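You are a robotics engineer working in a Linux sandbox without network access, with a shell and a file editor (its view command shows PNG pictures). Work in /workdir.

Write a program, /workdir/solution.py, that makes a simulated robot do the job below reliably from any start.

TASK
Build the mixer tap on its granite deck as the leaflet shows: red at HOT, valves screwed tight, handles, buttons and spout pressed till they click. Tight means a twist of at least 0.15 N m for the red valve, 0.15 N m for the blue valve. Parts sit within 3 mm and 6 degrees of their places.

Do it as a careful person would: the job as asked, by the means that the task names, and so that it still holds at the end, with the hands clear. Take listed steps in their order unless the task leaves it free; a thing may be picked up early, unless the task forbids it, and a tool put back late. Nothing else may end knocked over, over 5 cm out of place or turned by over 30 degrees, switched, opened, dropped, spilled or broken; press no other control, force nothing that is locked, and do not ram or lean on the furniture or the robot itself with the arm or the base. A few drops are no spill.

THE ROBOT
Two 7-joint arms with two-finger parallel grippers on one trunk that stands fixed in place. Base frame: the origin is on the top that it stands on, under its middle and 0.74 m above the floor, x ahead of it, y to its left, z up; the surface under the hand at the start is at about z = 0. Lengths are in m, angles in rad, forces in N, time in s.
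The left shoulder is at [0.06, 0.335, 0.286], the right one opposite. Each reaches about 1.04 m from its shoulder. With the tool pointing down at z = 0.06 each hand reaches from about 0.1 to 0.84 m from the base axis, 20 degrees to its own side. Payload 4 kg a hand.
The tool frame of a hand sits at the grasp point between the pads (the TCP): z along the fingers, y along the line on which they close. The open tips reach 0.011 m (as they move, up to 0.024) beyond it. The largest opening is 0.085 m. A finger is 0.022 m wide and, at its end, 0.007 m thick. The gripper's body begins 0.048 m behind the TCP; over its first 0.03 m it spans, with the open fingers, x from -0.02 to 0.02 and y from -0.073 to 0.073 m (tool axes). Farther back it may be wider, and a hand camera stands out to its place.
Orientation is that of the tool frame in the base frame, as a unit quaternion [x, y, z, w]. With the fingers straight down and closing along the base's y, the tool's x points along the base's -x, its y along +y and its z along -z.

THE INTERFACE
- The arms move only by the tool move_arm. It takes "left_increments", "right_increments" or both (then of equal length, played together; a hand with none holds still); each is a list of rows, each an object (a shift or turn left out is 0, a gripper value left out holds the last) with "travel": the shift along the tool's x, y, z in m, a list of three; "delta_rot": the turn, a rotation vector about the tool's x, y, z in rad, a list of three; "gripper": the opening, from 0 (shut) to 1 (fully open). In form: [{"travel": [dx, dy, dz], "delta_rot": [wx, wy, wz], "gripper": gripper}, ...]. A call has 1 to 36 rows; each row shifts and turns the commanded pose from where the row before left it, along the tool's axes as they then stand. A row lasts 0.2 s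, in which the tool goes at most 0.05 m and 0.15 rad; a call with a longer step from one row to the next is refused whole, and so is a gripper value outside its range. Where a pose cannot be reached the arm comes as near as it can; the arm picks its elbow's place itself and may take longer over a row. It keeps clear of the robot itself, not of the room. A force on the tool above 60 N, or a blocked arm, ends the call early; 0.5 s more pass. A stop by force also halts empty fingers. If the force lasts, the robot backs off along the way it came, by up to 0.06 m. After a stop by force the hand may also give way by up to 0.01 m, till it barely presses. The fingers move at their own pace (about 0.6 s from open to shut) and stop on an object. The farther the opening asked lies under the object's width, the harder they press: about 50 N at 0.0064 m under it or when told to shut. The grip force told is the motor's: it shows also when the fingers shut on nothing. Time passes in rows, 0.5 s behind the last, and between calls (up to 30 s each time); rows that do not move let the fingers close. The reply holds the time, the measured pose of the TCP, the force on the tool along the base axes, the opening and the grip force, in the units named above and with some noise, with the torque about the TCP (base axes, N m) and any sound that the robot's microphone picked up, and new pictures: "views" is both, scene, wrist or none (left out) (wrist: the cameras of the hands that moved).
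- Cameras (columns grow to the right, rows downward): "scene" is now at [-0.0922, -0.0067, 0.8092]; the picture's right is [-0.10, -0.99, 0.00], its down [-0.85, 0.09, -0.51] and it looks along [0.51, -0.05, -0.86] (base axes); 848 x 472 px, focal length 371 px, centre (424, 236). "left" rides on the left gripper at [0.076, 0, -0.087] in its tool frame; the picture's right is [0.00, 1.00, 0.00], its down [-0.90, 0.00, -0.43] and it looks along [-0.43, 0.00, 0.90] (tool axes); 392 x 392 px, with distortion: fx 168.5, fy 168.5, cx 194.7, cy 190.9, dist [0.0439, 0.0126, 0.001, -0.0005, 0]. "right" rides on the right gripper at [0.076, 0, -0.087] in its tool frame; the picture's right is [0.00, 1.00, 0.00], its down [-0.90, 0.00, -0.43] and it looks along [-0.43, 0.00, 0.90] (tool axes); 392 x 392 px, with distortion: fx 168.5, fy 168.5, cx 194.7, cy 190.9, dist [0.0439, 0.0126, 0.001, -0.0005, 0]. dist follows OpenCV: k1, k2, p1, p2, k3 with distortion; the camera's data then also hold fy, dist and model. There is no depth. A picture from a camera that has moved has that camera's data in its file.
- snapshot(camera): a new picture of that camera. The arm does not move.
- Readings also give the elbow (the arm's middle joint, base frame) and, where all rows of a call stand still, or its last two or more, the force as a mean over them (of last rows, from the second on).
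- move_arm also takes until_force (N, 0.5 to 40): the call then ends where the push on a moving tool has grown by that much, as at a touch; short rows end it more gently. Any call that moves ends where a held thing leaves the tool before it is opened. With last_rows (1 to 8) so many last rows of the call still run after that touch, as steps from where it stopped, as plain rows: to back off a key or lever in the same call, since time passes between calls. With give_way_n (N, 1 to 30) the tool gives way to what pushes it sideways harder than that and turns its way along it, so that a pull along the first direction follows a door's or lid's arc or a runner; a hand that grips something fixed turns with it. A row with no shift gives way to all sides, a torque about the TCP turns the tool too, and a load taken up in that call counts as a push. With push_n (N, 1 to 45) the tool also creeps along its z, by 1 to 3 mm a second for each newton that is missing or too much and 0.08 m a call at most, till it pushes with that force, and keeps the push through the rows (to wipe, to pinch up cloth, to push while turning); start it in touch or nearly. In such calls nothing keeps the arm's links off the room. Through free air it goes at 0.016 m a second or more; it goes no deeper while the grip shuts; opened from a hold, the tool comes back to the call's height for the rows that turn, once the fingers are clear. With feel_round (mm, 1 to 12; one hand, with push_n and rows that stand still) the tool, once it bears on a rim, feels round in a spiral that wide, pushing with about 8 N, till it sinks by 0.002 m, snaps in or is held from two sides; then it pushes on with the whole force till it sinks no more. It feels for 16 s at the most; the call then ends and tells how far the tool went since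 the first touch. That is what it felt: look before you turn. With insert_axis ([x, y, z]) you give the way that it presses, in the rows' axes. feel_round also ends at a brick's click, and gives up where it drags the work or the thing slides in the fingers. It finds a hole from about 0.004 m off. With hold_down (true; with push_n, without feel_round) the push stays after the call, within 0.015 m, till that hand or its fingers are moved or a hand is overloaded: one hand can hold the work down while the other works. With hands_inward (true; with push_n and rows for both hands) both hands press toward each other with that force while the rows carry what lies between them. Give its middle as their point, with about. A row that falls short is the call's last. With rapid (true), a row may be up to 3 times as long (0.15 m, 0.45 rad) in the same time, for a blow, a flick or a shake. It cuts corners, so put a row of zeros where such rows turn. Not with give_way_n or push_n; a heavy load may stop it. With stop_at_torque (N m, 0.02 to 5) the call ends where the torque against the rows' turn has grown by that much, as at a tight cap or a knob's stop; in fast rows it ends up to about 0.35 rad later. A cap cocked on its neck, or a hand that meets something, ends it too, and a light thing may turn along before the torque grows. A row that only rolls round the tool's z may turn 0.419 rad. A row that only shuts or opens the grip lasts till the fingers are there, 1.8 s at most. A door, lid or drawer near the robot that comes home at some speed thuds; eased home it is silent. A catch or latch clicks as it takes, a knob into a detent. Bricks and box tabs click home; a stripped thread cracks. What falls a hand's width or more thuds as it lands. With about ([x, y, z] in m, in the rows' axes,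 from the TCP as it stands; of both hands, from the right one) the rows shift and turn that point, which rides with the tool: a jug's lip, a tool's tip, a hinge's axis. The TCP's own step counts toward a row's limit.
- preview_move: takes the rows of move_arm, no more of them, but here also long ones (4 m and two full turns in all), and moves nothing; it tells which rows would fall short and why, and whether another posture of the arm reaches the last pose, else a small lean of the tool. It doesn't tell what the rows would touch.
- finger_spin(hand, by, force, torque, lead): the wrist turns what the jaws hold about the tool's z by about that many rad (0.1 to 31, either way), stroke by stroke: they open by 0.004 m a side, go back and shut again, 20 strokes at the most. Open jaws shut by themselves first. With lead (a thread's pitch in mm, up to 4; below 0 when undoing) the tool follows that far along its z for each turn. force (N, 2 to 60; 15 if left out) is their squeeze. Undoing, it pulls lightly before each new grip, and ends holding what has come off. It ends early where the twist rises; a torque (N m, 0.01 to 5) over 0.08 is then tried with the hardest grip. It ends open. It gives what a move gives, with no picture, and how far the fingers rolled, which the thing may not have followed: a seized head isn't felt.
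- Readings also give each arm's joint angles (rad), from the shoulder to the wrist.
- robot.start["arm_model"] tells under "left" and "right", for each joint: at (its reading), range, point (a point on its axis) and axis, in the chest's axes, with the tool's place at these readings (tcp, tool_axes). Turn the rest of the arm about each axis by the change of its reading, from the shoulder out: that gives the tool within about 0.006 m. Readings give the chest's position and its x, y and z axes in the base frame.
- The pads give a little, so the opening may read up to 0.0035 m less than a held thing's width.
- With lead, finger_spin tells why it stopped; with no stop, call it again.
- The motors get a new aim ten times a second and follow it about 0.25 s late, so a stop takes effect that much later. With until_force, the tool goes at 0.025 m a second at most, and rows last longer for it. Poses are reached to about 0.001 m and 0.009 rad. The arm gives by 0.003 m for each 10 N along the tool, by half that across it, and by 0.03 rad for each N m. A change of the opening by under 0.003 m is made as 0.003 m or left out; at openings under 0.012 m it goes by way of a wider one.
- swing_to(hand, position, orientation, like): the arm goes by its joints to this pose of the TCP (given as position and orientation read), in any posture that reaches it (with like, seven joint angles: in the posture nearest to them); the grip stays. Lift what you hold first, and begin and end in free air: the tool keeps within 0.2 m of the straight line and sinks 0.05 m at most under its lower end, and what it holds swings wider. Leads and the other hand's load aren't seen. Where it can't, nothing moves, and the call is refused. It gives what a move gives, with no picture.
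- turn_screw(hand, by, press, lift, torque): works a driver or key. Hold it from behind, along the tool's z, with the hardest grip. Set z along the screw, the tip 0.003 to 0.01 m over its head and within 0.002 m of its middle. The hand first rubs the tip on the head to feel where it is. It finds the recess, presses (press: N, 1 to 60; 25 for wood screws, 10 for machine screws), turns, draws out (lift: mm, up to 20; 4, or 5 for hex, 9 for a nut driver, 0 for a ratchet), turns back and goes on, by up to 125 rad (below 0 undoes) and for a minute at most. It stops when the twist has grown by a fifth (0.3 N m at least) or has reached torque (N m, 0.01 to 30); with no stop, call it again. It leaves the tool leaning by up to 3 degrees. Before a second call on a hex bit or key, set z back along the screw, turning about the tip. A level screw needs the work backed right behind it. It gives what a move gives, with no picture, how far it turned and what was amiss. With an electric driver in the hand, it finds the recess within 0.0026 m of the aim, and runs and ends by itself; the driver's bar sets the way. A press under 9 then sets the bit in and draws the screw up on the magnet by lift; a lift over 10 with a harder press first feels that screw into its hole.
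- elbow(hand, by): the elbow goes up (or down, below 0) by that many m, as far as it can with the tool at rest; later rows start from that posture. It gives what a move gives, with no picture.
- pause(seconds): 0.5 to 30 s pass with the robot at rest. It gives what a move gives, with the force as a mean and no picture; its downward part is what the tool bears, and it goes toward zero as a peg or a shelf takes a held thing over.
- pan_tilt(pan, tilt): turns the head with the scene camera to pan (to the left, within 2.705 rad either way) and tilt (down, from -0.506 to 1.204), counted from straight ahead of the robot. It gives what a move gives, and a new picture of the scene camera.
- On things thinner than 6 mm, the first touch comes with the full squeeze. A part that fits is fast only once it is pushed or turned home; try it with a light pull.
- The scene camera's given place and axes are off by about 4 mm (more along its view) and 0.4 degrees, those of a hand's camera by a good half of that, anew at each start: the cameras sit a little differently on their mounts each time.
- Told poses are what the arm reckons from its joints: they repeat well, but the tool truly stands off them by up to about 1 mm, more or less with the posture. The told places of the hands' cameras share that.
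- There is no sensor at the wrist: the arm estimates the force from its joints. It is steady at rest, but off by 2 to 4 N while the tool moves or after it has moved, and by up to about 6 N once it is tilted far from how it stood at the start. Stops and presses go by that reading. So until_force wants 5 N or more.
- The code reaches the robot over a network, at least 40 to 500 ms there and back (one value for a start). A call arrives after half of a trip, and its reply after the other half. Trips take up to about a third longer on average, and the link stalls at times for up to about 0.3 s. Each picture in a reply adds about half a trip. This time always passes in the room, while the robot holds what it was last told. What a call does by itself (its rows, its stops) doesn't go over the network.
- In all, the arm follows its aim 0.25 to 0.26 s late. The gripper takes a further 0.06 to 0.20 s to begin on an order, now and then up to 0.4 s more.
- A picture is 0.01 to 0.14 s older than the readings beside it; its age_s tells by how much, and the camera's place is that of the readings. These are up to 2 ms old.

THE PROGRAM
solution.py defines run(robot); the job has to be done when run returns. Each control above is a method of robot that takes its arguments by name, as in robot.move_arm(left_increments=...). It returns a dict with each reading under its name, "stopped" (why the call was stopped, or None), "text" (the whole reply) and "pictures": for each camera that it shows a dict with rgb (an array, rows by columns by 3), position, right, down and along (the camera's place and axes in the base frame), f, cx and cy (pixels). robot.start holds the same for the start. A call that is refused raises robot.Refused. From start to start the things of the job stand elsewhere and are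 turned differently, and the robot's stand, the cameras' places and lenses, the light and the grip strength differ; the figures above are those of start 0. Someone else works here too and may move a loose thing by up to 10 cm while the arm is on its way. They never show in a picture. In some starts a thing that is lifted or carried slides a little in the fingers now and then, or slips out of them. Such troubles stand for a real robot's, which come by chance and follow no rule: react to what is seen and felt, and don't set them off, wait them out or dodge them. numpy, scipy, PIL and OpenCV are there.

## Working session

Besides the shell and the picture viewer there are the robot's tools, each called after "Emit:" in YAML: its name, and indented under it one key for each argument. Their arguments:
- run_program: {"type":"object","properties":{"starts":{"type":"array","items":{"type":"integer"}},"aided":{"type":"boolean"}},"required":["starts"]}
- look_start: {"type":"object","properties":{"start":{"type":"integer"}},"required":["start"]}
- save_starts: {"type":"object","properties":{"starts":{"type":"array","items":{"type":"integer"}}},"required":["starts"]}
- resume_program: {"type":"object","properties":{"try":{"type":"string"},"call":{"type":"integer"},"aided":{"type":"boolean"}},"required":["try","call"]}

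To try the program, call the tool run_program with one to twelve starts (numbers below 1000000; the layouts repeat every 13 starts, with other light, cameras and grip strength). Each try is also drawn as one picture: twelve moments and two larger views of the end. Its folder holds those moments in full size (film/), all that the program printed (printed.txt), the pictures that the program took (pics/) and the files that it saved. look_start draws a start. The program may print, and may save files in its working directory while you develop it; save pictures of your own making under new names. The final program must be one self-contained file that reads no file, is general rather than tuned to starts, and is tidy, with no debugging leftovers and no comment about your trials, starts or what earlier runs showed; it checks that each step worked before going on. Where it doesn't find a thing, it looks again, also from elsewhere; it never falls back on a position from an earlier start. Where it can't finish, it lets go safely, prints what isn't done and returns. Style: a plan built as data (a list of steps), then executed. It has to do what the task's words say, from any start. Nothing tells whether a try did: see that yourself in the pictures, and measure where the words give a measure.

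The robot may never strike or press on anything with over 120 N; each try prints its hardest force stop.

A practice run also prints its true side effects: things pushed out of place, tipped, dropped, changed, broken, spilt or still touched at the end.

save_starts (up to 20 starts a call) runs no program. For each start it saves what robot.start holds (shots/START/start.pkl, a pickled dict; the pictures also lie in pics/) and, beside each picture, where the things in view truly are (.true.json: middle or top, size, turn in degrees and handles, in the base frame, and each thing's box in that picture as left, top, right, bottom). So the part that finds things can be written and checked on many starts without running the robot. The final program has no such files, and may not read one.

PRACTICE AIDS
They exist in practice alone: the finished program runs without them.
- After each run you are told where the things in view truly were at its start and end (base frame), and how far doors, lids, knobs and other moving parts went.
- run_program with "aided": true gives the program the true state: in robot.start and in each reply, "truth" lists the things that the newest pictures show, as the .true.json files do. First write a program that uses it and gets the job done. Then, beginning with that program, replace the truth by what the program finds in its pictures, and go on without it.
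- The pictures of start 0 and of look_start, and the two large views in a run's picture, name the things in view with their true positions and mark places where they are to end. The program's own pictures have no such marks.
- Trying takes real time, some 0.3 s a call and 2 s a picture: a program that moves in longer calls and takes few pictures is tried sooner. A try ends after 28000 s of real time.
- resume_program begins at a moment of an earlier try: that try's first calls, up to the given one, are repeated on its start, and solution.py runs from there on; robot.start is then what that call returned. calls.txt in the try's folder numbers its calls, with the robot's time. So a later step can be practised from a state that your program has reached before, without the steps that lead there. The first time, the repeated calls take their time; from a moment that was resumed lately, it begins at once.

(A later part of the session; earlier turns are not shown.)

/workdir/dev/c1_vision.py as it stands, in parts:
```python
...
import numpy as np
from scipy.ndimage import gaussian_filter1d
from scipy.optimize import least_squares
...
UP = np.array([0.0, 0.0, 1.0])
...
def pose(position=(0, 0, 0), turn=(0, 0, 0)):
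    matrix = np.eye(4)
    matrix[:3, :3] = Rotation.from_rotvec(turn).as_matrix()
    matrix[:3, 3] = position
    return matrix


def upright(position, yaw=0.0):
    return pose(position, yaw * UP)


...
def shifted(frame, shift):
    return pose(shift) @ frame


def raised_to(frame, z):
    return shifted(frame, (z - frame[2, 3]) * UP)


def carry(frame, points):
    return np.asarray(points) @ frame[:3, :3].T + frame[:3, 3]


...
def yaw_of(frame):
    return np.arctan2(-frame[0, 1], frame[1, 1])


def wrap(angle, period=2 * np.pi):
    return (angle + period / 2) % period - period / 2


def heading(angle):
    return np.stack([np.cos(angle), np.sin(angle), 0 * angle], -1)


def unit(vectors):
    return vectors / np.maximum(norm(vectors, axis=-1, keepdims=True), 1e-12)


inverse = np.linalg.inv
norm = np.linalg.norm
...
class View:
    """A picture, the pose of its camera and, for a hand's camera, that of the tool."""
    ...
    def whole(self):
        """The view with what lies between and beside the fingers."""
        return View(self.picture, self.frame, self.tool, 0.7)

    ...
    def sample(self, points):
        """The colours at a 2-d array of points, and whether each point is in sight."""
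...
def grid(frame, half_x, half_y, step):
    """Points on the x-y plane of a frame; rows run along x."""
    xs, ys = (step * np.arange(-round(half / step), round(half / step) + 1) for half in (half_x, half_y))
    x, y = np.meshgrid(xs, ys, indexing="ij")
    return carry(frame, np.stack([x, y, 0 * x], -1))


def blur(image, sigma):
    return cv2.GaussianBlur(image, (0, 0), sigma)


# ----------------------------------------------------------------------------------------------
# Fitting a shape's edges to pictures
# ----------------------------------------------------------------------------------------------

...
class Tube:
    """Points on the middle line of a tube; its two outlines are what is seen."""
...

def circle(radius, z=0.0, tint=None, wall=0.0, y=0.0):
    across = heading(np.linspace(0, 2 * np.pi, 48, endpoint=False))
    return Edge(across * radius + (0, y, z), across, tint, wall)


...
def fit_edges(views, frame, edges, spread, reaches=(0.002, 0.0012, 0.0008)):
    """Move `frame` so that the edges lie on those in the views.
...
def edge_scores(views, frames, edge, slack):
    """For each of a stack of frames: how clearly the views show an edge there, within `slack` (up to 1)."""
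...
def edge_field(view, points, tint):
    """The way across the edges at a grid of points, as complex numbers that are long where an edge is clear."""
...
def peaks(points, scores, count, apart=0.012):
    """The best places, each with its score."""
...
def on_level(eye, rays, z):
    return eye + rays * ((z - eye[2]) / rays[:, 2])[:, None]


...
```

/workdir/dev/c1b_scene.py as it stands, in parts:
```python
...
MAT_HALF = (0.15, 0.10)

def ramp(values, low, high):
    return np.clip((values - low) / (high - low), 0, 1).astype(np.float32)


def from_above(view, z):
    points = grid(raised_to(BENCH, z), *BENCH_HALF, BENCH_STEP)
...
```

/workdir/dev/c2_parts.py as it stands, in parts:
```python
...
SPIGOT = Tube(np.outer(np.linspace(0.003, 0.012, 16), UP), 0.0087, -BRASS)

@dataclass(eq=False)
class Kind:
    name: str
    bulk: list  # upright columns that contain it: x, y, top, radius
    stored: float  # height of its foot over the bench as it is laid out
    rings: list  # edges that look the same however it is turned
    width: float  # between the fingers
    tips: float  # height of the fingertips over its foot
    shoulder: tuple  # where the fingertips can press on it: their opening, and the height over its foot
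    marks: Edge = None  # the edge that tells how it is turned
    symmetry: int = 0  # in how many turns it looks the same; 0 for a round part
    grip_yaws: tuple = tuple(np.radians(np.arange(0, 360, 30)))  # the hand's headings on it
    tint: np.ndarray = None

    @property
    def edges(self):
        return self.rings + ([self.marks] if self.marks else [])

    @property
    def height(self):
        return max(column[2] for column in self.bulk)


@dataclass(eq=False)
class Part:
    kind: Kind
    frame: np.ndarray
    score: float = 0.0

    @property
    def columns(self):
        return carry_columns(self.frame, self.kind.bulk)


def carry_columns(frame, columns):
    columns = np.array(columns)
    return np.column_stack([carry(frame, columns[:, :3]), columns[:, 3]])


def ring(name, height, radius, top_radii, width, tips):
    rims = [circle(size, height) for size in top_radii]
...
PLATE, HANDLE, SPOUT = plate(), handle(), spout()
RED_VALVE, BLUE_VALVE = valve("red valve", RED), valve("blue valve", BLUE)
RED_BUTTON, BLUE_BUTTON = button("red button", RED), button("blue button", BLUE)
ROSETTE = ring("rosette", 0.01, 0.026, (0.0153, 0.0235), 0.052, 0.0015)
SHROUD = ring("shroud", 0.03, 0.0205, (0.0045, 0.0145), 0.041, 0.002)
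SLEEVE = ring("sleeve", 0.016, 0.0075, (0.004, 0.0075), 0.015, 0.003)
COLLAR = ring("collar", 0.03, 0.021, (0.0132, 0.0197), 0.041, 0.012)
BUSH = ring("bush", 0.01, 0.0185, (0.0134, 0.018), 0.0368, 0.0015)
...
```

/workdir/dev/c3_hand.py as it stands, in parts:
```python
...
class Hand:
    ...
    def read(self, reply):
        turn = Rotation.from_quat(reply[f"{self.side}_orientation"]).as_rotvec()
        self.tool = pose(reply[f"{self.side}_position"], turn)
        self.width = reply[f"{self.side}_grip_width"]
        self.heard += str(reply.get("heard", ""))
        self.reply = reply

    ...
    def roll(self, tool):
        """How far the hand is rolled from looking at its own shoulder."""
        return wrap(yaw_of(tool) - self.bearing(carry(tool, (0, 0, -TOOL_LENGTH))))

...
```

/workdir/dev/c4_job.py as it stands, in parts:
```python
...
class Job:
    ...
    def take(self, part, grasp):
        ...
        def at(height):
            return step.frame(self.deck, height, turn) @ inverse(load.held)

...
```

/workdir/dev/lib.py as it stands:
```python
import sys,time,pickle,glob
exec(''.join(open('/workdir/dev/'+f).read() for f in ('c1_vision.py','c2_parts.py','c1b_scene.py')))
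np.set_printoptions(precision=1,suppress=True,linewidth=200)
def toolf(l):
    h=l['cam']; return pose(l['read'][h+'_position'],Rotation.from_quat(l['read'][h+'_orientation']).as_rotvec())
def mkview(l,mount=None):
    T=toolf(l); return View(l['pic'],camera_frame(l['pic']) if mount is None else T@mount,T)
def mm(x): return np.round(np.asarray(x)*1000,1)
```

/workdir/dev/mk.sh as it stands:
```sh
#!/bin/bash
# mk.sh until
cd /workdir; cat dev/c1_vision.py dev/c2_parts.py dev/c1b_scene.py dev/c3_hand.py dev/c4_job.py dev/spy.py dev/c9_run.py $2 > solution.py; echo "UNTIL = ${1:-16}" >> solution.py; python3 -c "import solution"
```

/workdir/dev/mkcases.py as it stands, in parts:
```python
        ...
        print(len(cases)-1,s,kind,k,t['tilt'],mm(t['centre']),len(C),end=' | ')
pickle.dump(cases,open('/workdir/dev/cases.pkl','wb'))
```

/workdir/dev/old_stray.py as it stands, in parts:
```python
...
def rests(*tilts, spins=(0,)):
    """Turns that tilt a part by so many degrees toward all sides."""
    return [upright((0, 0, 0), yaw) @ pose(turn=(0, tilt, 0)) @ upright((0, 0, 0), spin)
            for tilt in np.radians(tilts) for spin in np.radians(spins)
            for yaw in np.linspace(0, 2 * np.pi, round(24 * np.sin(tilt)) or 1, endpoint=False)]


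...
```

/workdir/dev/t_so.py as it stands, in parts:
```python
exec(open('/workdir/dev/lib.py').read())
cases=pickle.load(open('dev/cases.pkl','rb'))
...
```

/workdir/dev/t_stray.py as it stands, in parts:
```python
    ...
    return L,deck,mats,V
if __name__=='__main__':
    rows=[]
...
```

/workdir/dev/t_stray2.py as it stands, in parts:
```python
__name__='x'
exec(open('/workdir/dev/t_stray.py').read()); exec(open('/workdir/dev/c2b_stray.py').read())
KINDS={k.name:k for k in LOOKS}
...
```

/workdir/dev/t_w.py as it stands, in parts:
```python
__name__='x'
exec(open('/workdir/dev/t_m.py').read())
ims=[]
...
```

View /tmp/c6.png

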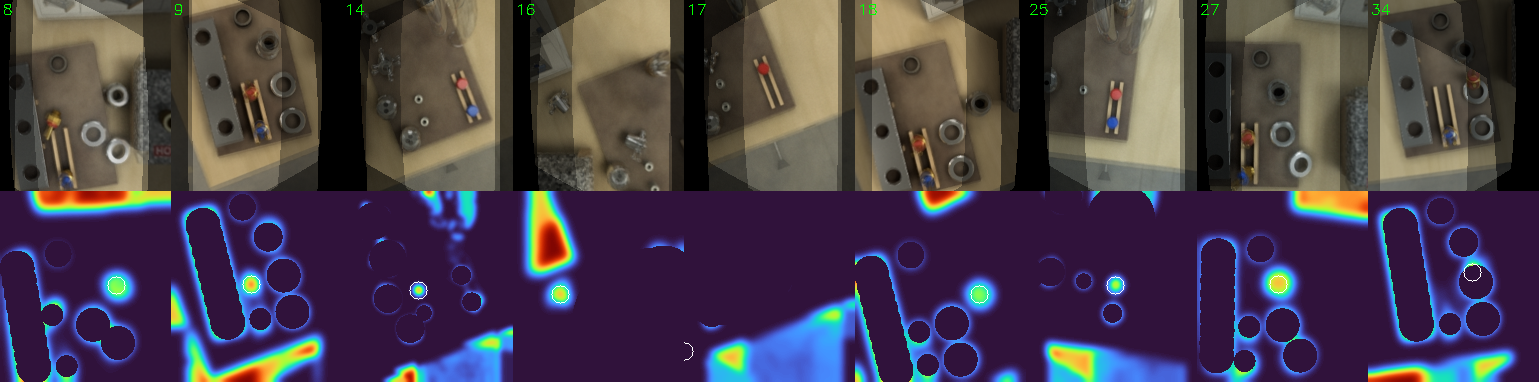

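```bash
cd /workdir && mkdir -p dev/bak4 && cp dev/c*.py dev/bak4/ && python3 - <<'EOF'
p='dev/c1_vision.py'; s=open(p).read()
s=s.replace('''def circle(radius, z=0.0''','''@dataclass
class Balls:
    middles: np.ndarray
    radius: float
    tint = None

    def seen_from(self, eye):
        sight = unit(eye.ravel() - self.middles)
        side = unit(np.cross(sight, UP))
        across = np.vstack([x * side + y * np.cross(sight, side) for x, y, _ in heading(np.arange(16) * np.pi / 8)])
        return np.tile(self.middles, (16, 1)) + self.radius * across, across, across


class Turned:
    """The creases and outlines of a shape turned on a lathe, as far as it doesn't hide them itself."""
    tint = None

    def __init__(self, *profile):
        """The profile is a line of (radius, z), in mm, that runs up the outside."""
        solid = cv2.fillPoly(np.zeros((240, 110), np.uint8), [np.int32(np.multiply(profile, 4))], 1)
        self.solid = cv2.erode(solid, np.ones((3, 3)))
        profile = np.divide(profile, 1000)
        self.points = np.vstack([circle(radius, z).points for radius, z in profile if radius])
        self.walls = np.array([(radius, z) for (radius, low), (upper, high) in zip(profile, profile[1:])
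                               if radius == upper for z in np.arange(low + 0.001, high, 0.0015)])

    def seen_from(self, eye):
        eye, (radii, heights) = eye.ravel(), np.vstack([self.walls] * 2).T
        aside = np.arccos(np.minimum(radii / norm(eye[:2]), 1)) * np.repeat((1, -1), len(self.walls))
        outlines = heading(np.arctan2(eye[1], eye[0]) + aside) * radii[:, None] + np.outer(heights, UP)
        points = np.vstack([self.points, outlines])
        along = np.vstack([np.cross(UP, self.points), 0 * outlines + UP])
        rays = points[:, None] + unit(eye - points)[:, None] * np.geomspace(0.0015, 0.05, 24)[:, None]
        cells = np.float32([norm(rays[..., :2], axis=2), rays[..., 2]]) * 4000
        in_sight = ~cv2.remap(self.solid, *cells, cv2.INTER_NEAREST).any(1)
        across = unit(np.cross(along, eye - points))[in_sight]
        return points[in_sight], across, across


def circle(radius, z=0.0''')
s=s.replace('''def wrap(angle''','''def tilt_of(frame):
    return np.arccos(np.clip(frame[2, 2], -1, 1))


def wrap(angle''')
s=s.replace('''def blur(image, sigma):
    return cv2.GaussianBlur(image, (0, 0), sigma)
''','''def blur(image, sigma):
    return cv2.GaussianBlur(image, (0, 0), sigma)


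def ramp(values, low, high):
    return np.clip((values - low) / (high - low), 0, 1).astype(np.float32)
''')
open(p,'w').write(s)
p='dev/c1b_scene.py'; s=open(p).read()
s=s.replace('''def ramp(values, low, high):
    return np.clip((values - low) / (high - low), 0, 1).astype(np.float32)


''','')
open(p,'w').write(s)
EOF
cat > dev/c2b_stray.py <<'EOF'


# ----------------------------------------------------------------------------------------------
# Parts that have fallen or been moved: their edges are tried in each pose that they may rest in
# ----------------------------------------------------------------------------------------------

SIGHT_LEVEL = 0.018  # about how far the middle of a part lies over what it rests on


@dataclass
class Body:
    """A part as a solid that may rest in any of several poses."""
    edges: list
    rests: list
    waist: float  # how far over its foot it is best gripped from the side
    lying: float = np.pi / 2  # its tilt when it lies on its side
    clear: float = 0.3  # the least score at which its edges count as seen

    def lowest(self, frame):
        """How low it reaches at `frame`."""
        eye = carry(inverse(frame), frame[:3, 3] - (0.01, 0.01, 1))
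        return min(carry(frame, edge.seen_from(eye)[0])[:, 2].min() for edge in self.edges)


def rests(*tilts, spins=(0,)):
    """Turns that tilt a part by so many degrees toward all sides."""
    return [upright((0, 0, 0), yaw) @ pose(turn=(0, tilt, 0)) @ upright((0, 0, 0), spin)
            for tilt in np.radians(tilts) for spin in np.radians(spins)
            for yaw in np.linspace(0, 2 * np.pi, round(30 * np.sin(tilt)) or 1, endpoint=False)]


SPOKES = heading(np.arange(4) * np.pi / 2)
VALVE_BODY = Body([Turned((0, 0), (8.5, 0), (8.5, 8), (13.3, 8), (13.3, 22.5), (10.7, 22.5), (10.7, 28), (3.5, 28),
                          (3.5, 56), (0, 56))], rests(0, 25, 65, 80, 95, 110), 0.018)
BUTTON_BODY = Body([Turned((0, 0), (5.3, 0), (5.3, 5), (10.4, 5), (10.4, 14.5), (0, 15.5))], rests(0, 45, 90, 135, 180), 0.01)
BODIES = {
    RED_VALVE: VALVE_BODY, BLUE_VALVE: VALVE_BODY, RED_BUTTON: BUTTON_BODY, BLUE_BUTTON: BUTTON_BODY,
    ROSETTE: Body([Turned((15, 0), (26, 0), (26, 6), (23.5, 9.5), (15, 9.5))], rests(0, 16, 164, 180), 0.004),
    SHROUD: Body([Turned((15.8, 0), (20.5, 0), (20.5, 24.5), (15, 29.5), (4.3, 29.5))], rests(0, 18, 90, 162, 180), 0.014),
    SLEEVE: Body([Turned((4, 0), (7.5, 0), (7.5, 15.5), (4, 15.5))], rests(0, 45, 90), 0.008),
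    HANDLE: Body([Turned((0, 20), (8.8, 0), (13.3, 0), (13.3, 32.5), (6, 32.5), (0, 26)),
                  Balls(SPOKES * 0.024 + 0.0265 * UP, 0.0042),
                  *(Tube(np.outer(np.linspace(0.015, 0.021, 5), spoke) + 0.0265 * UP, 0.0028) for spoke in SPOKES)],
                 rests(0, 15, 168, 180, spins=range(0, 90, 15)) + rests(67, 80, spins=[45]), 0.017, 1.3, 0.18),
    COLLAR: Body([Turned((13.2, 0), (23.5, 0), (23.5, 4), (20.2, 8), (20.2, 29.5), (13.2, 29.5))],
                 rests(0, 18, 90, 160, 180), 0.021),
    BUSH: Body([Turned((13.4, 0), (18.5, 0), (18.5, 10), (13.4, 10))], rests(0, 20), 0.005),
    SPOUT: Body([SPOUT.marks, SPIGOT], rests(80, 95, spins=(90, -90)), 0.075),
}


def sketch(view, frame, edges, middle, step):
    """A filter that finds the edges of a part at `frame` on a level grid round `middle`, and their number."""
    eye = carry(inverse(frame), view.eye)
    points, across, _ = map(np.vstack, zip(*(edge.seen_from(eye) for edge in edges)))
    here, ahead = (on_level(view.eye, carry(frame, each) - view.eye, middle[2]) - middle
                   for each in (points, points + np.cross(across, eye - points) / 100))
    cells = np.round(here[:, :2] / step).astype(int)
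    size = abs(cells).max(0)
    kernel = np.zeros(2 * size + 1, complex)
    np.add.at(kernel, tuple((size - cells).T), -(unit(ahead - here) @ (1, -1j, 0)) ** 2)
    return kernel, len(cells)


def resting_guesses(views, spot, kind, rises, step=0.001):
    """For each pose that a part may rest in, its best places near a spot: on the level of the spot or risen over it."""
    body, middle = BODIES[kind], spot + SIGHT_LEVEL * UP
    points = grid(pose(middle), *[0.05 + kind.height / 2] * 2, step)
    fields = [edge_field(view, points, None)[0] for view in views]
    slants = [(middle - view.eye)[:2] / (middle - view.eye)[2] / step for view in views]
    for turn in body.rests:
        frame = shifted(turn, spot - (*carry(turn, kind.middle)[:2], body.lowest(turn)))
        kernels, counts = zip(*(sketch(view, frame, body.edges, middle, step) for view in views))
        fits = [blur(fftconvolve(field, kernel, "same").real, 1) for field, kernel in zip(fields, kernels)]
        scores = np.array([sum(np.roll(fit, np.round(rise * slant).astype(int), (0, 1)) for fit, slant in zip(fits, slants))
                           for rise in rises]) / sum(counts)
        places = np.dstack([points[..., :2] - middle[:2], np.take(rises, scores.argmax(0))])
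        for place, score in peaks(places, scores.max(0), 3, 0.035):
            yield Part(kind, shifted(frame, place), score)


def find_resting(views, spot, kind, rises, known):
    """The part near a spot, however it rests; None if it is not seen there."""
    body = BODIES[kind]
    guesses = [guess for guess in resting_guesses(views, spot, kind, rises)
               if not any(norm(guess.middle - part.middle) < 0.016 for part in known)]
    guesses.sort(key=lambda guess: -guess.score)
    level = [guess for guess in guesses[14:] if abs(guess.frame[2, 2]) > 0.999]
    rated = [(0, Part(kind, np.eye(4)))]
    for guess in guesses[:14] + level[:4]:
        tips = 0.12 * (abs(guess.frame[2, 2]) < 0.999)
        spread = (0.002, 0.002, 0.003, tips, tips, 0.1 if kind.marks else 0)
        frame = fit_edges(views, guess.frame, body.edges, spread, (0.003, 0.002, 0.0012)).frame
        counts = [sum(len(edge.seen_from(carry(inverse(frame), view.eye))[0]) for view in views) for edge in body.edges]
        score = np.average([edge_scores(views, frame[None], edge, 0.0008)[0] for edge in body.edges], weights=counts)
        rated.append((score * np.sqrt(sum(counts)) * (1 - tips / 3), Part(kind, frame, score)))
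    return max(rated, key=lambda pair: pair[0])[1]


def hidden(eye, points, columns):
    """Whether one of the columns stands in the line of sight to each point, or right behind it."""
    blocked = False
    for z in np.arange(points[..., 2].min() - 0.01, min(eye[2] - 0.03, 0.2), 0.015):
        passed = on_level(eye, points.reshape(-1, 3) - eye, z)[:, None, :2]
        tall = columns[columns[:, 2] > z - 0.008]
        blocked |= (norm(passed - tall[:, :2], axis=2) < tall[:, 3] + 0.003).any(1)
    return blocked.reshape(points.shape[:-1])


def odd_spots(views, area, half, columns, size, step=0.003):
    """Places on the bench where something of about a size stands out from the browns of the bench and the mats."""
    def warmth(colours):
        return np.log(np.maximum(colours[..., 0], 0) + 12) - np.log(np.maximum(colours[..., 2], 0) + 12)

    points = grid(raised_to(area, SIGHT_LEVEL), *half, step)
    total = count = 0
    for view in views:
        colours, seen = view.sample(points)
        seen &= ~hidden(view.eye, points, columns)
        warm = warmth(colours) - np.percentile(warmth(blur(view.rgb, 2)[20:210:4, ::4]), 70)
        total, count = total + seen * (ramp(warm, -0.09, -0.19) + ramp(warm, 0.2, 0.4)), count + seen
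    odd = total / np.maximum(count, 1)
    around = blur(odd, 0.025 / step) / (blur(np.float32(count > 0), 0.025 / step) + 0.01)
    return [(point * (1, 1, 0), score) for point, score in peaks(points, blur(odd, size / 3 / step) - around, 4, 0.045) if score > 0.22]


def bare_spots(views, mat, step=0.002):
    """Places on a mat that are clear of all things, each with the radius that is clear."""
    points = grid(mat, *MAT_HALF, step)
    total = count = 0
    for view in views:
        colours, seen = view.sample(points)
        shades = np.log(blur(np.maximum(colours, 0), 1) + 12)
        total, count = total + seen * abs(shades - np.median(shades[seen], 0)).max(2), count + seen
    room = distance_transform_edt(np.pad(total < 0.28 * count, 1))[1:-1, 1:-1] * step
    return list(peaks(points, room, 8, 0.04))
EOF
python3 - <<'EOF'
p='/workdir/dev/c1_vision.py'; s=open(p).read()
s=s.replace("import gaussian_filter1d","import distance_transform_edt, gaussian_filter1d"); open(p,'w').write(s)
p='/workdir/dev/c2_parts.py'; s=open(p).read()
s=s.replace('''        return max(column[2] for column in self.bulk)
''','''        return max(column[2] for column in self.bulk)

    @property
    def middle(self):
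        return np.array([np.mean(self.bulk, 0)[0], 0, self.height / 2])
''')
s=s.replace('''    @property
    def columns(self):
        return carry_columns(self.frame, self.kind.bulk)
''','''    @property
    def middle(self):
        return carry(self.frame, self.kind.middle)

    @property
    def columns(self):
        return carry_columns(self.frame, self.kind.bulk)
''')
open(p,'w').write(s)
p='/workdir/dev/lib.py'; s=open(p).read()
s=s.replace("'c1b_scene.py')","'c1b_scene.py','c2b_stray.py')"); open(p,'w').write(s)
p='/workdir/dev/mk.sh'; s=open(p).read()
s=s.replace("dev/c1b_scene.py","dev/c1b_scene.py dev/c2b_stray.py"); open(p,'w').write(s)
EOF
cat > dev/t_m.py <<'EOF'
import os
exec(open('/workdir/dev/lib.py').read())
cases=pickle.load(open('/workdir/dev/cases.pkl','rb'))
KINDS={k.name:k for k in list(BODIES)+[PLATE]}
def kind_of(name): return next((k for n,k in KINDS.items() if name.endswith(n)),None)
def tilt(f): return round(np.degrees(tilt_of(f)))
DECK_COLUMNS = [(x, y, 0, 0.026) for x in np.linspace(-0.06, 0.06, 4) for y in np.linspace(-0.12, 0.12, 7)]
def known_of(c):
    out=[]
    for u in c['things']:
        k=kind_of(u['name'])
        if k and norm(np.subtract(u['centre'],c['t']['centre']))>0.012:
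            f=upright((0,0,0),np.radians(u['yaw']-90)); out.append(Part(k,shifted(f,np.array(u['centre'])-carry(f,k.middle))))
    return out
def one(i):
    c=cases[i]; k=KINDS[c['kind']]; t=c['t']; ce=np.array(t['centre']); t0=time.time()
    views=[View(*v).whole() for v in c['close']]; known=known_of(c); D=carry_columns(c['deck'],DECK_COLUMNS)
    ondeck=ce[2]>0.075; spot=np.array([ce[0]+0.012,ce[1]-0.014,0.073*ondeck]); rises=(0,0.01,0.02) if ondeck else (0,0.009,0.019,0.029,0.039)
    vs=[v for v in views if ondeck or not hidden(v.eye,ce[None],D*(1,1,1,0.6))[0]] or views
    p=find_resting(vs,spot,k,rises,known)
    q=find_resting(vs,spot,k,rises,known+[Part(k,shifted(p.frame,d)) for d in grid(np.eye(4),0.02,0.02,0.01).reshape(-1,3) for d in (d,d+0.02*UP,d-0.02*UP)])
    r=''
    if not ondeck:
        W=[View(*v) for v in c['wide']]; cen=np.mean([v.eye for v in W],0); area=upright((cen[0],cen[1],0),yaw_of(c['deck']))
        S=odd_spots(W,area,(0.19,0.17),np.vstack([D]+[x.columns for x in known]),min(k.width,0.03))
        r=f"w{next((j for j,(s,_) in enumerate(S) if norm((s-ce)[:2])<(0.07 if k is SPOUT else 0.025)),'X')}/{len(S)}"
    if abs(tilt(p.frame)-t['tilt'])<9 and norm(p.middle-ce)<0.004: return f'{i}{k.name.split()[-1][:3]} {p.score:.2f}/{q.score:.2f} {r} |'
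    return f"\n{i} {k.name} true {t['tilt']} got {tilt(p.frame)} {mm(p.middle-ce)} sc {p.score:.2f}/{q.score:.2f} {r} n{len(vs)} {time.time()-t0:.0f}s\n"
if __name__=='__main__':
    from multiprocessing import Pool
    cv2.setNumThreads(1)
    for r in Pool(2).imap(one,[int(a) for a in sys.argv[1:]] or range(len(cases))): print(r,end=' ')
EOF
export OMP_NUM_THREADS=1 OPENBLAS_NUM_THREADS=1; time python3 dev/t_m.py | grep -v '^ *$'
```

```text
0val 0.34/0.16 w0/3 | 
1 blue valve true 0 got 14 [ 0.5  0.8 -1.1] sc 0.36/0.19 w0/4 n4 7s
 2ros 0.51/0.11 w0/3 | 3shr 0.48/0.18  | 4sle 0.83/0.30 w0/4 | 5sle 0.81/0.15 w0/4 | 
6 cross handle true 67 got 70 [-10.4 -11.9   6.3] sc 0.15/0.12 w0/3 n4 12s
 7but 0.53/0.22 w0/4 | 8col 0.58/0.23 wX/4 | 
9 red valve true 0 got 0 [-0.6  2.   4. ] sc 0.25/0.18 w0/4 n4 7s
 10val 0.59/0.22 w1/4 | 11shr 0.55/0.13 w0/2 | 12shr 0.55/0.12 w0/3 | 13sle 0.83/0.36 w0/4 | 14sle 0.81/0.20 w1/4 | 15han 0.27/0.07 w1/4 | 16han 0.20/0.16 w0/4 | 17but 0.67/0.14 wX/4 | 18col 0.58/0.10 wX/4 | 
19 spout true 95 got 79 [ -3.7  -1.4 -11. ] sc 0.42/0.30 w0/4 n4 11s
20 red valve true 0 got 21 [-1.   0.2 -0.7] sc 0.28/0.22 w0/4 n4 7s
 21val 0.27/0.17 w1/4 | 22ros 0.64/0.12 w0/2 | 23shr 0.51/0.09  | 24han 0.25/0.08 w2/3 | 25but 0.67/0.27 w0/4 | 26but 0.67/0.20 w0/4 | 27col 0.61/0.10 w0/3 | 
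28 spout true 80 got 78 [ 3.3  2.9 -3. ] sc 0.42/0.34 w0/4 n4 11s
 29val 0.24/0.17 w0/4 | 30val 0.38/0.16 w1/4 | 
31 shroud true 0 got 96 [ -7.9 -30.   17.6] sc 0.15/0.12 w0/1 n4 4s
 32shr 0.50/0.21  | 33sle 0.86/0.30 w0/4 | 
34 red valve true 0 got 0 [-1.9  2.6  6.2] sc 0.25/0.15 wX/4 n4 7s
 35shr 0.43/0.16 w0/1 | 36sle 0.56/0.32 wX/4 | 37sle 0.81/0.23 w0/4 | 38han 0.28/0.11 w0/4 | 39han 0.36/0.11 w0/4 | 40but 0.42/0.23 wX/4 | 
41 blue button true 0 got 13 [ 0.  -0.3  0. ] sc 0.62/0.27 wX/4 n4 3s
 42col 0.56/0.15 w1/3 | 
real	1m59.973s
user	3m48.007s
sys	0m2.150s
```

```bash
cd /workdir && python3 - <<'EOF'
p='/workdir/dev/c2b_stray.py'; s=open(p).read()
s=s.replace('''        seen &= ~hidden(view.eye, points, columns)
        warm = warmth(colours) - np.percentile(warmth(blur(view.rgb, 2)[20:210:4, ::4]), 70)
        total, count = total + seen * (ramp(warm, -0.09, -0.19) + ramp(warm, 0.2, 0.4)), count + seen
''','''        warm = warmth(colours) - np.percentile(warmth(blur(view.rgb, 2)[20:210:4, ::4]), 70)
        floor = cv2.dilate(cv2.erode(np.uint8((warm < -0.1) | ~seen), np.ones((23, 23))), np.ones((27, 27)))
        seen &= (floor == 0) & ~hidden(view.eye, points, columns)
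        total, count = total + seen * (ramp(warm, -0.09, -0.19) + ramp(warm, 0.2, 0.4)), count + seen
''')
a=s.index('def find_resting'); b=s.index('def hidden')
s=s[:a]+'''def find_resting(views, spot, kind, rises, known):
    """The likeliest pose of a part that rests near a spot, away from the known parts."""
    body = BODIES[kind]
    for _ in range(2):
        guesses = sorted((guess for guess in resting_guesses(views, spot, kind, rises)
                          if all(norm(guess.middle - part.middle) > 0.016 for part in known)), key=lambda part: -part.score)
        if not guesses:
            return None
        spot = np.append(guesses[0].middle[:2], spot[2])
    level = [guess for guess in guesses[14:] if abs(guess.frame[2, 2]) > 0.999]
    rated = []
    for guess in guesses[:14] + level[:4]:
        tips = 0.12 * (abs(guess.frame[2, 2]) < 0.999)
        spread = (0.002, 0.002, 0.003, tips, tips, 0.1 if kind.marks else 0)
        frame = fit_edges(views, guess.frame, body.edges, spread, (0.003, 0.002, 0.0012)).frame
        counts = [sum(len(edge.seen_from(carry(inverse(frame), view.eye))[0]) for view in views) for edge in body.edges]
        score = np.average([edge_scores(views, frame[None], edge, 0.0008)[0] for edge in body.edges], weights=counts)
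        rated.append((score * np.sqrt(sum(counts)) * (1 - tips / 3), Part(kind, frame, score)))
    return max(rated, key=lambda pair: pair[0])[1]


'''+s[b:]
open(p,'w').write(s)
p='/workdir/dev/t_m.py'; s=open(p).read()
s=s.replace("    q=find_resting(vs","    q=p if not os.environ.get('Q') else find_resting(vs")
s=s.replace("np.vstack([D]+","np.vstack([D,carry_columns(c['deck'],[(-0.21, y, 0.2, 0.03) for y in np.linspace(-0.21, 0.21, 12)])]+")
s=s.replace("/{q.score:.2f} {r} |"," {r} |")
open(p,'w').write(s)
EOF
export OMP_NUM_THREADS=1 OPENBLAS_NUM_THREADS=1; time python3 dev/t_m.py | grep -v '^ *$'
```

```text
0val 0.34 w0/2 | 1val 0.55 w0/2 | 2ros 0.51 w0/2 | 3shr 0.48  | 4sle 0.83 w0/1 | 5sle 0.81 w0/2 | 
6 cross handle true 67 got 69 [ -9.3 -12.7   6.9] sc 0.16/0.16 w0/3 n4 7s
 7but 0.52 w0/1 | 8col 0.58 w1/2 | 9val 0.59 w0/4 | 10val 0.59 w1/2 | 11shr 0.55 w0/1 | 12shr 0.55 w0/2 | 13sle 0.83 w0/2 | 14sle 0.81 w2/4 | 15han 0.27 w1/4 | 
16 cross handle true 67 got 75 [ 2.   2.1 -4.3] sc 0.17/0.17 w0/1 n4 7s
 17but 0.67 wX/0 | 18col 0.58 wX/4 | 
19 spout true 95 got 79 [ -4.   -1.5 -10.5] sc 0.42/0.42 w0/4 n4 11s
 20val 0.59 w0/4 | 21val 0.47 w1/4 | 22ros 0.64 w0/1 | 23shr 0.51  | 24han 0.23 w0/1 | 25but 0.67 w0/1 | 26but 0.67 w0/1 | 27col 0.61 w0/1 | 
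28 spout true 80 got 79 [ 4.3  1.9 -3.7] sc 0.42/0.42 w0/4 n4 13s
29 red valve true 63 got 107 [ 74.6 -61.  -23.9] sc 0.16/0.16 w0/4 n4 7s
 30val 0.38 w1/2 | 
31 shroud true 0 got 90 [34.6 48.9 25.2] sc 0.19/0.19 w0/1 n4 3s
 32shr 0.50  | 33sle 0.86 w0/1 | 
34 red valve true 0 got 0 [0.4 0.1 6.8] sc 0.30/0.30 wX/4 n4 6s
 35shr 0.43 w0/1 | 36sle 0.56 wX/0 | 37sle 0.81 w0/3 | 38han 0.25 w0/3 | 39han 0.36 w0/3 | 40but 0.42 wX/2 | 41but 0.64 wX/1 | 42col 0.56 w1/2 | 
real	1m36.715s
user	3m2.165s
sys	0m2.629s
```

```bash
cd /workdir && python3 - <<'EOF'
import re,glob,collections,numpy as np
C=collections.defaultdict(list); H=collections.defaultdict(list); F=collections.defaultdict(list)
num=r'-?\d+\.?\d*'
for f in glob.glob('runs/020_*/trace.txt'):
    for blk in open(f).read().split('===== ')[1:]:
        k=blk.split(' (')[0].replace('red ','').replace('blue ','')
        for m in re.finditer(r'^check \[(.*?)\] r\[(.*?)\] (\S+)',blk,re.M): C[k].append(list(map(float,m[1].split()))+[float(m[3])])
        h=[list(map(float,m[1].split()))+[float(m[3])] for m in re.finditer(r'^in hand \[(.*?)\] r\[(.*?)\] (\S+)',blk,re.M)]
        if len(h)==2: H[k].append(list(np.subtract(h[1],h[0])[:3])+[h[0][3],h[1][3]])
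        ft=re.findall(r'^foot (\S+)',blk,re.M)
        if ft: F[k].append(float(ft[0]))
np.set_printoptions(precision=2,suppress=True,linewidth=200)
for k in C:
    c=np.array(C[k]); h=np.array(H[k])
    print(f'{k:12} n{len(c)} check z {np.percentile(c[:,2],[0,50,100])} sup {np.percentile(c[:,3],[0,10,50])} | hand dxyz max {abs(h[:,:3]).max(0)} p80 {np.percentile(abs(h[:,:3]),80,axis=0)} sup {np.percentile(h[:,3:].min(1),[0,50])} | foot {np.percentile(F[k],[0,50,90,100])}')
EOF
grep -h "turned\|pressed" runs/020_*/trace.txt | grep -v '>>' | sort | uniq -c | sort -k2 | awk '{printf "%s%s(%s) ", substr($2,1,1),$3,$1}'; grep -h -A1 finger_spin runs/020_start3/trace.txt | grep '>>' | tail -3
```

```text
cover plate  n12 check z [-1.4  -0.65  0.7 ] sup [0.26 0.28 0.38] | hand dxyz max [0.2 0.5 0.8] p80 [0.2 0.3 0.4] sup [0.56 0.72] | foot [-0.1  23.25 50.42 50.6 ]
valve        n22 check z [-1.1 -0.   1.1] sup [0.4  0.52 0.61] | hand dxyz max [1.3 1.  1.6] p80 [0.7  0.58 0.86] sup [0.33 0.42] | foot [20.1  22.9  23.47 25.  ]
rosette      n22 check z [-1.5  0.2  3. ] sup [0.32 0.34 0.54] | hand dxyz max [0.7 0.3 0.6] p80 [0.3 0.2 0.5] sup [0.55 0.67] | foot [ 9.4  10.85 13.5  29.6 ]
shroud       n16 check z [-0.8   0.15  1.8 ] sup [0.57 0.59 0.66] | hand dxyz max [0.4 0.3 0.6] p80 [0.3 0.2 0.4] sup [0.48 0.81] | foot [19.8 20.4 21.  21.3]
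sleeve       n14 check z [-1.6 -0.2  3.3] sup [0.36 0.46 0.58] | hand dxyz max [0.8 0.8 1.1] p80 [0.4  0.24 0.52] sup [0.48 0.59] | foot [49.1  50.55 68.97 69.5 ]
cross handle n14 check z [-2.1  -0.55  1.1 ] sup [0.36 0.42 0.49] | hand dxyz max [2.  2.  1.8] p80 [1.68 1.56 1.6 ] sup [0.41 0.47] | foot [51.3  51.95 52.61 52.8 ]
button       n14 check z [-1.   0.9  3.1] sup [0.25 0.26 0.42] | hand dxyz max [1.5 2.5 1.8] p80 [1.44 1.64 1.2 ] sup [0.33 0.4 ] | foot [77.9  78.95 82.57 82.8 ]
collar       n6 check z [-1.7 -0.3  0.3] sup [0.24 0.29 0.4 ] | hand dxyz max [0.6 0.4 0.9] p80 [0.5 0.4 0.3] sup [0.43 0.52] | foot [ 9.5  10.2  10.75 10.8 ]
bush         n6 check z [-1.7 -0.2  1. ] sup [0.41 0.45 0.52] | hand dxyz max [0.6 0.6 0.7] p80 [0.4 0.5 0.6] sup [0.53 0.61] | foot [39.5  40.05 40.5  40.5 ]
spout        n6 check z [-2.3 -1.1 -0.6] sup [0.37 0.4  0.45] | hand dxyz max [1.4 1.2 2.3] p80 [0.7 1.2 0.9] sup [0.39 0.47] | foot [30.4  31.05 31.9  32.4 ]
p-0.7(1) p-2.0(1) p11.2(1) p11.5(1) p12.3(1) p12.6(1) p13.0(2) p17.0(1) p18.0(1) p30.8(1) p49.2(1) p49.6(2) p50.2(1) p50.3(1) p77.2(1) p8.8(1) t24.5(5) t25.1(1) t25.2(9) t25.3(5) t26.2(2)       >> fingers rolled: 4.189 | strokes: 2
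      >> fingers rolled: 4.189 | strokes: 2
      >> fingers rolled: 1.03 | strokes: 2 | stopped: the twist at the wrist rose to the torque asked for
```

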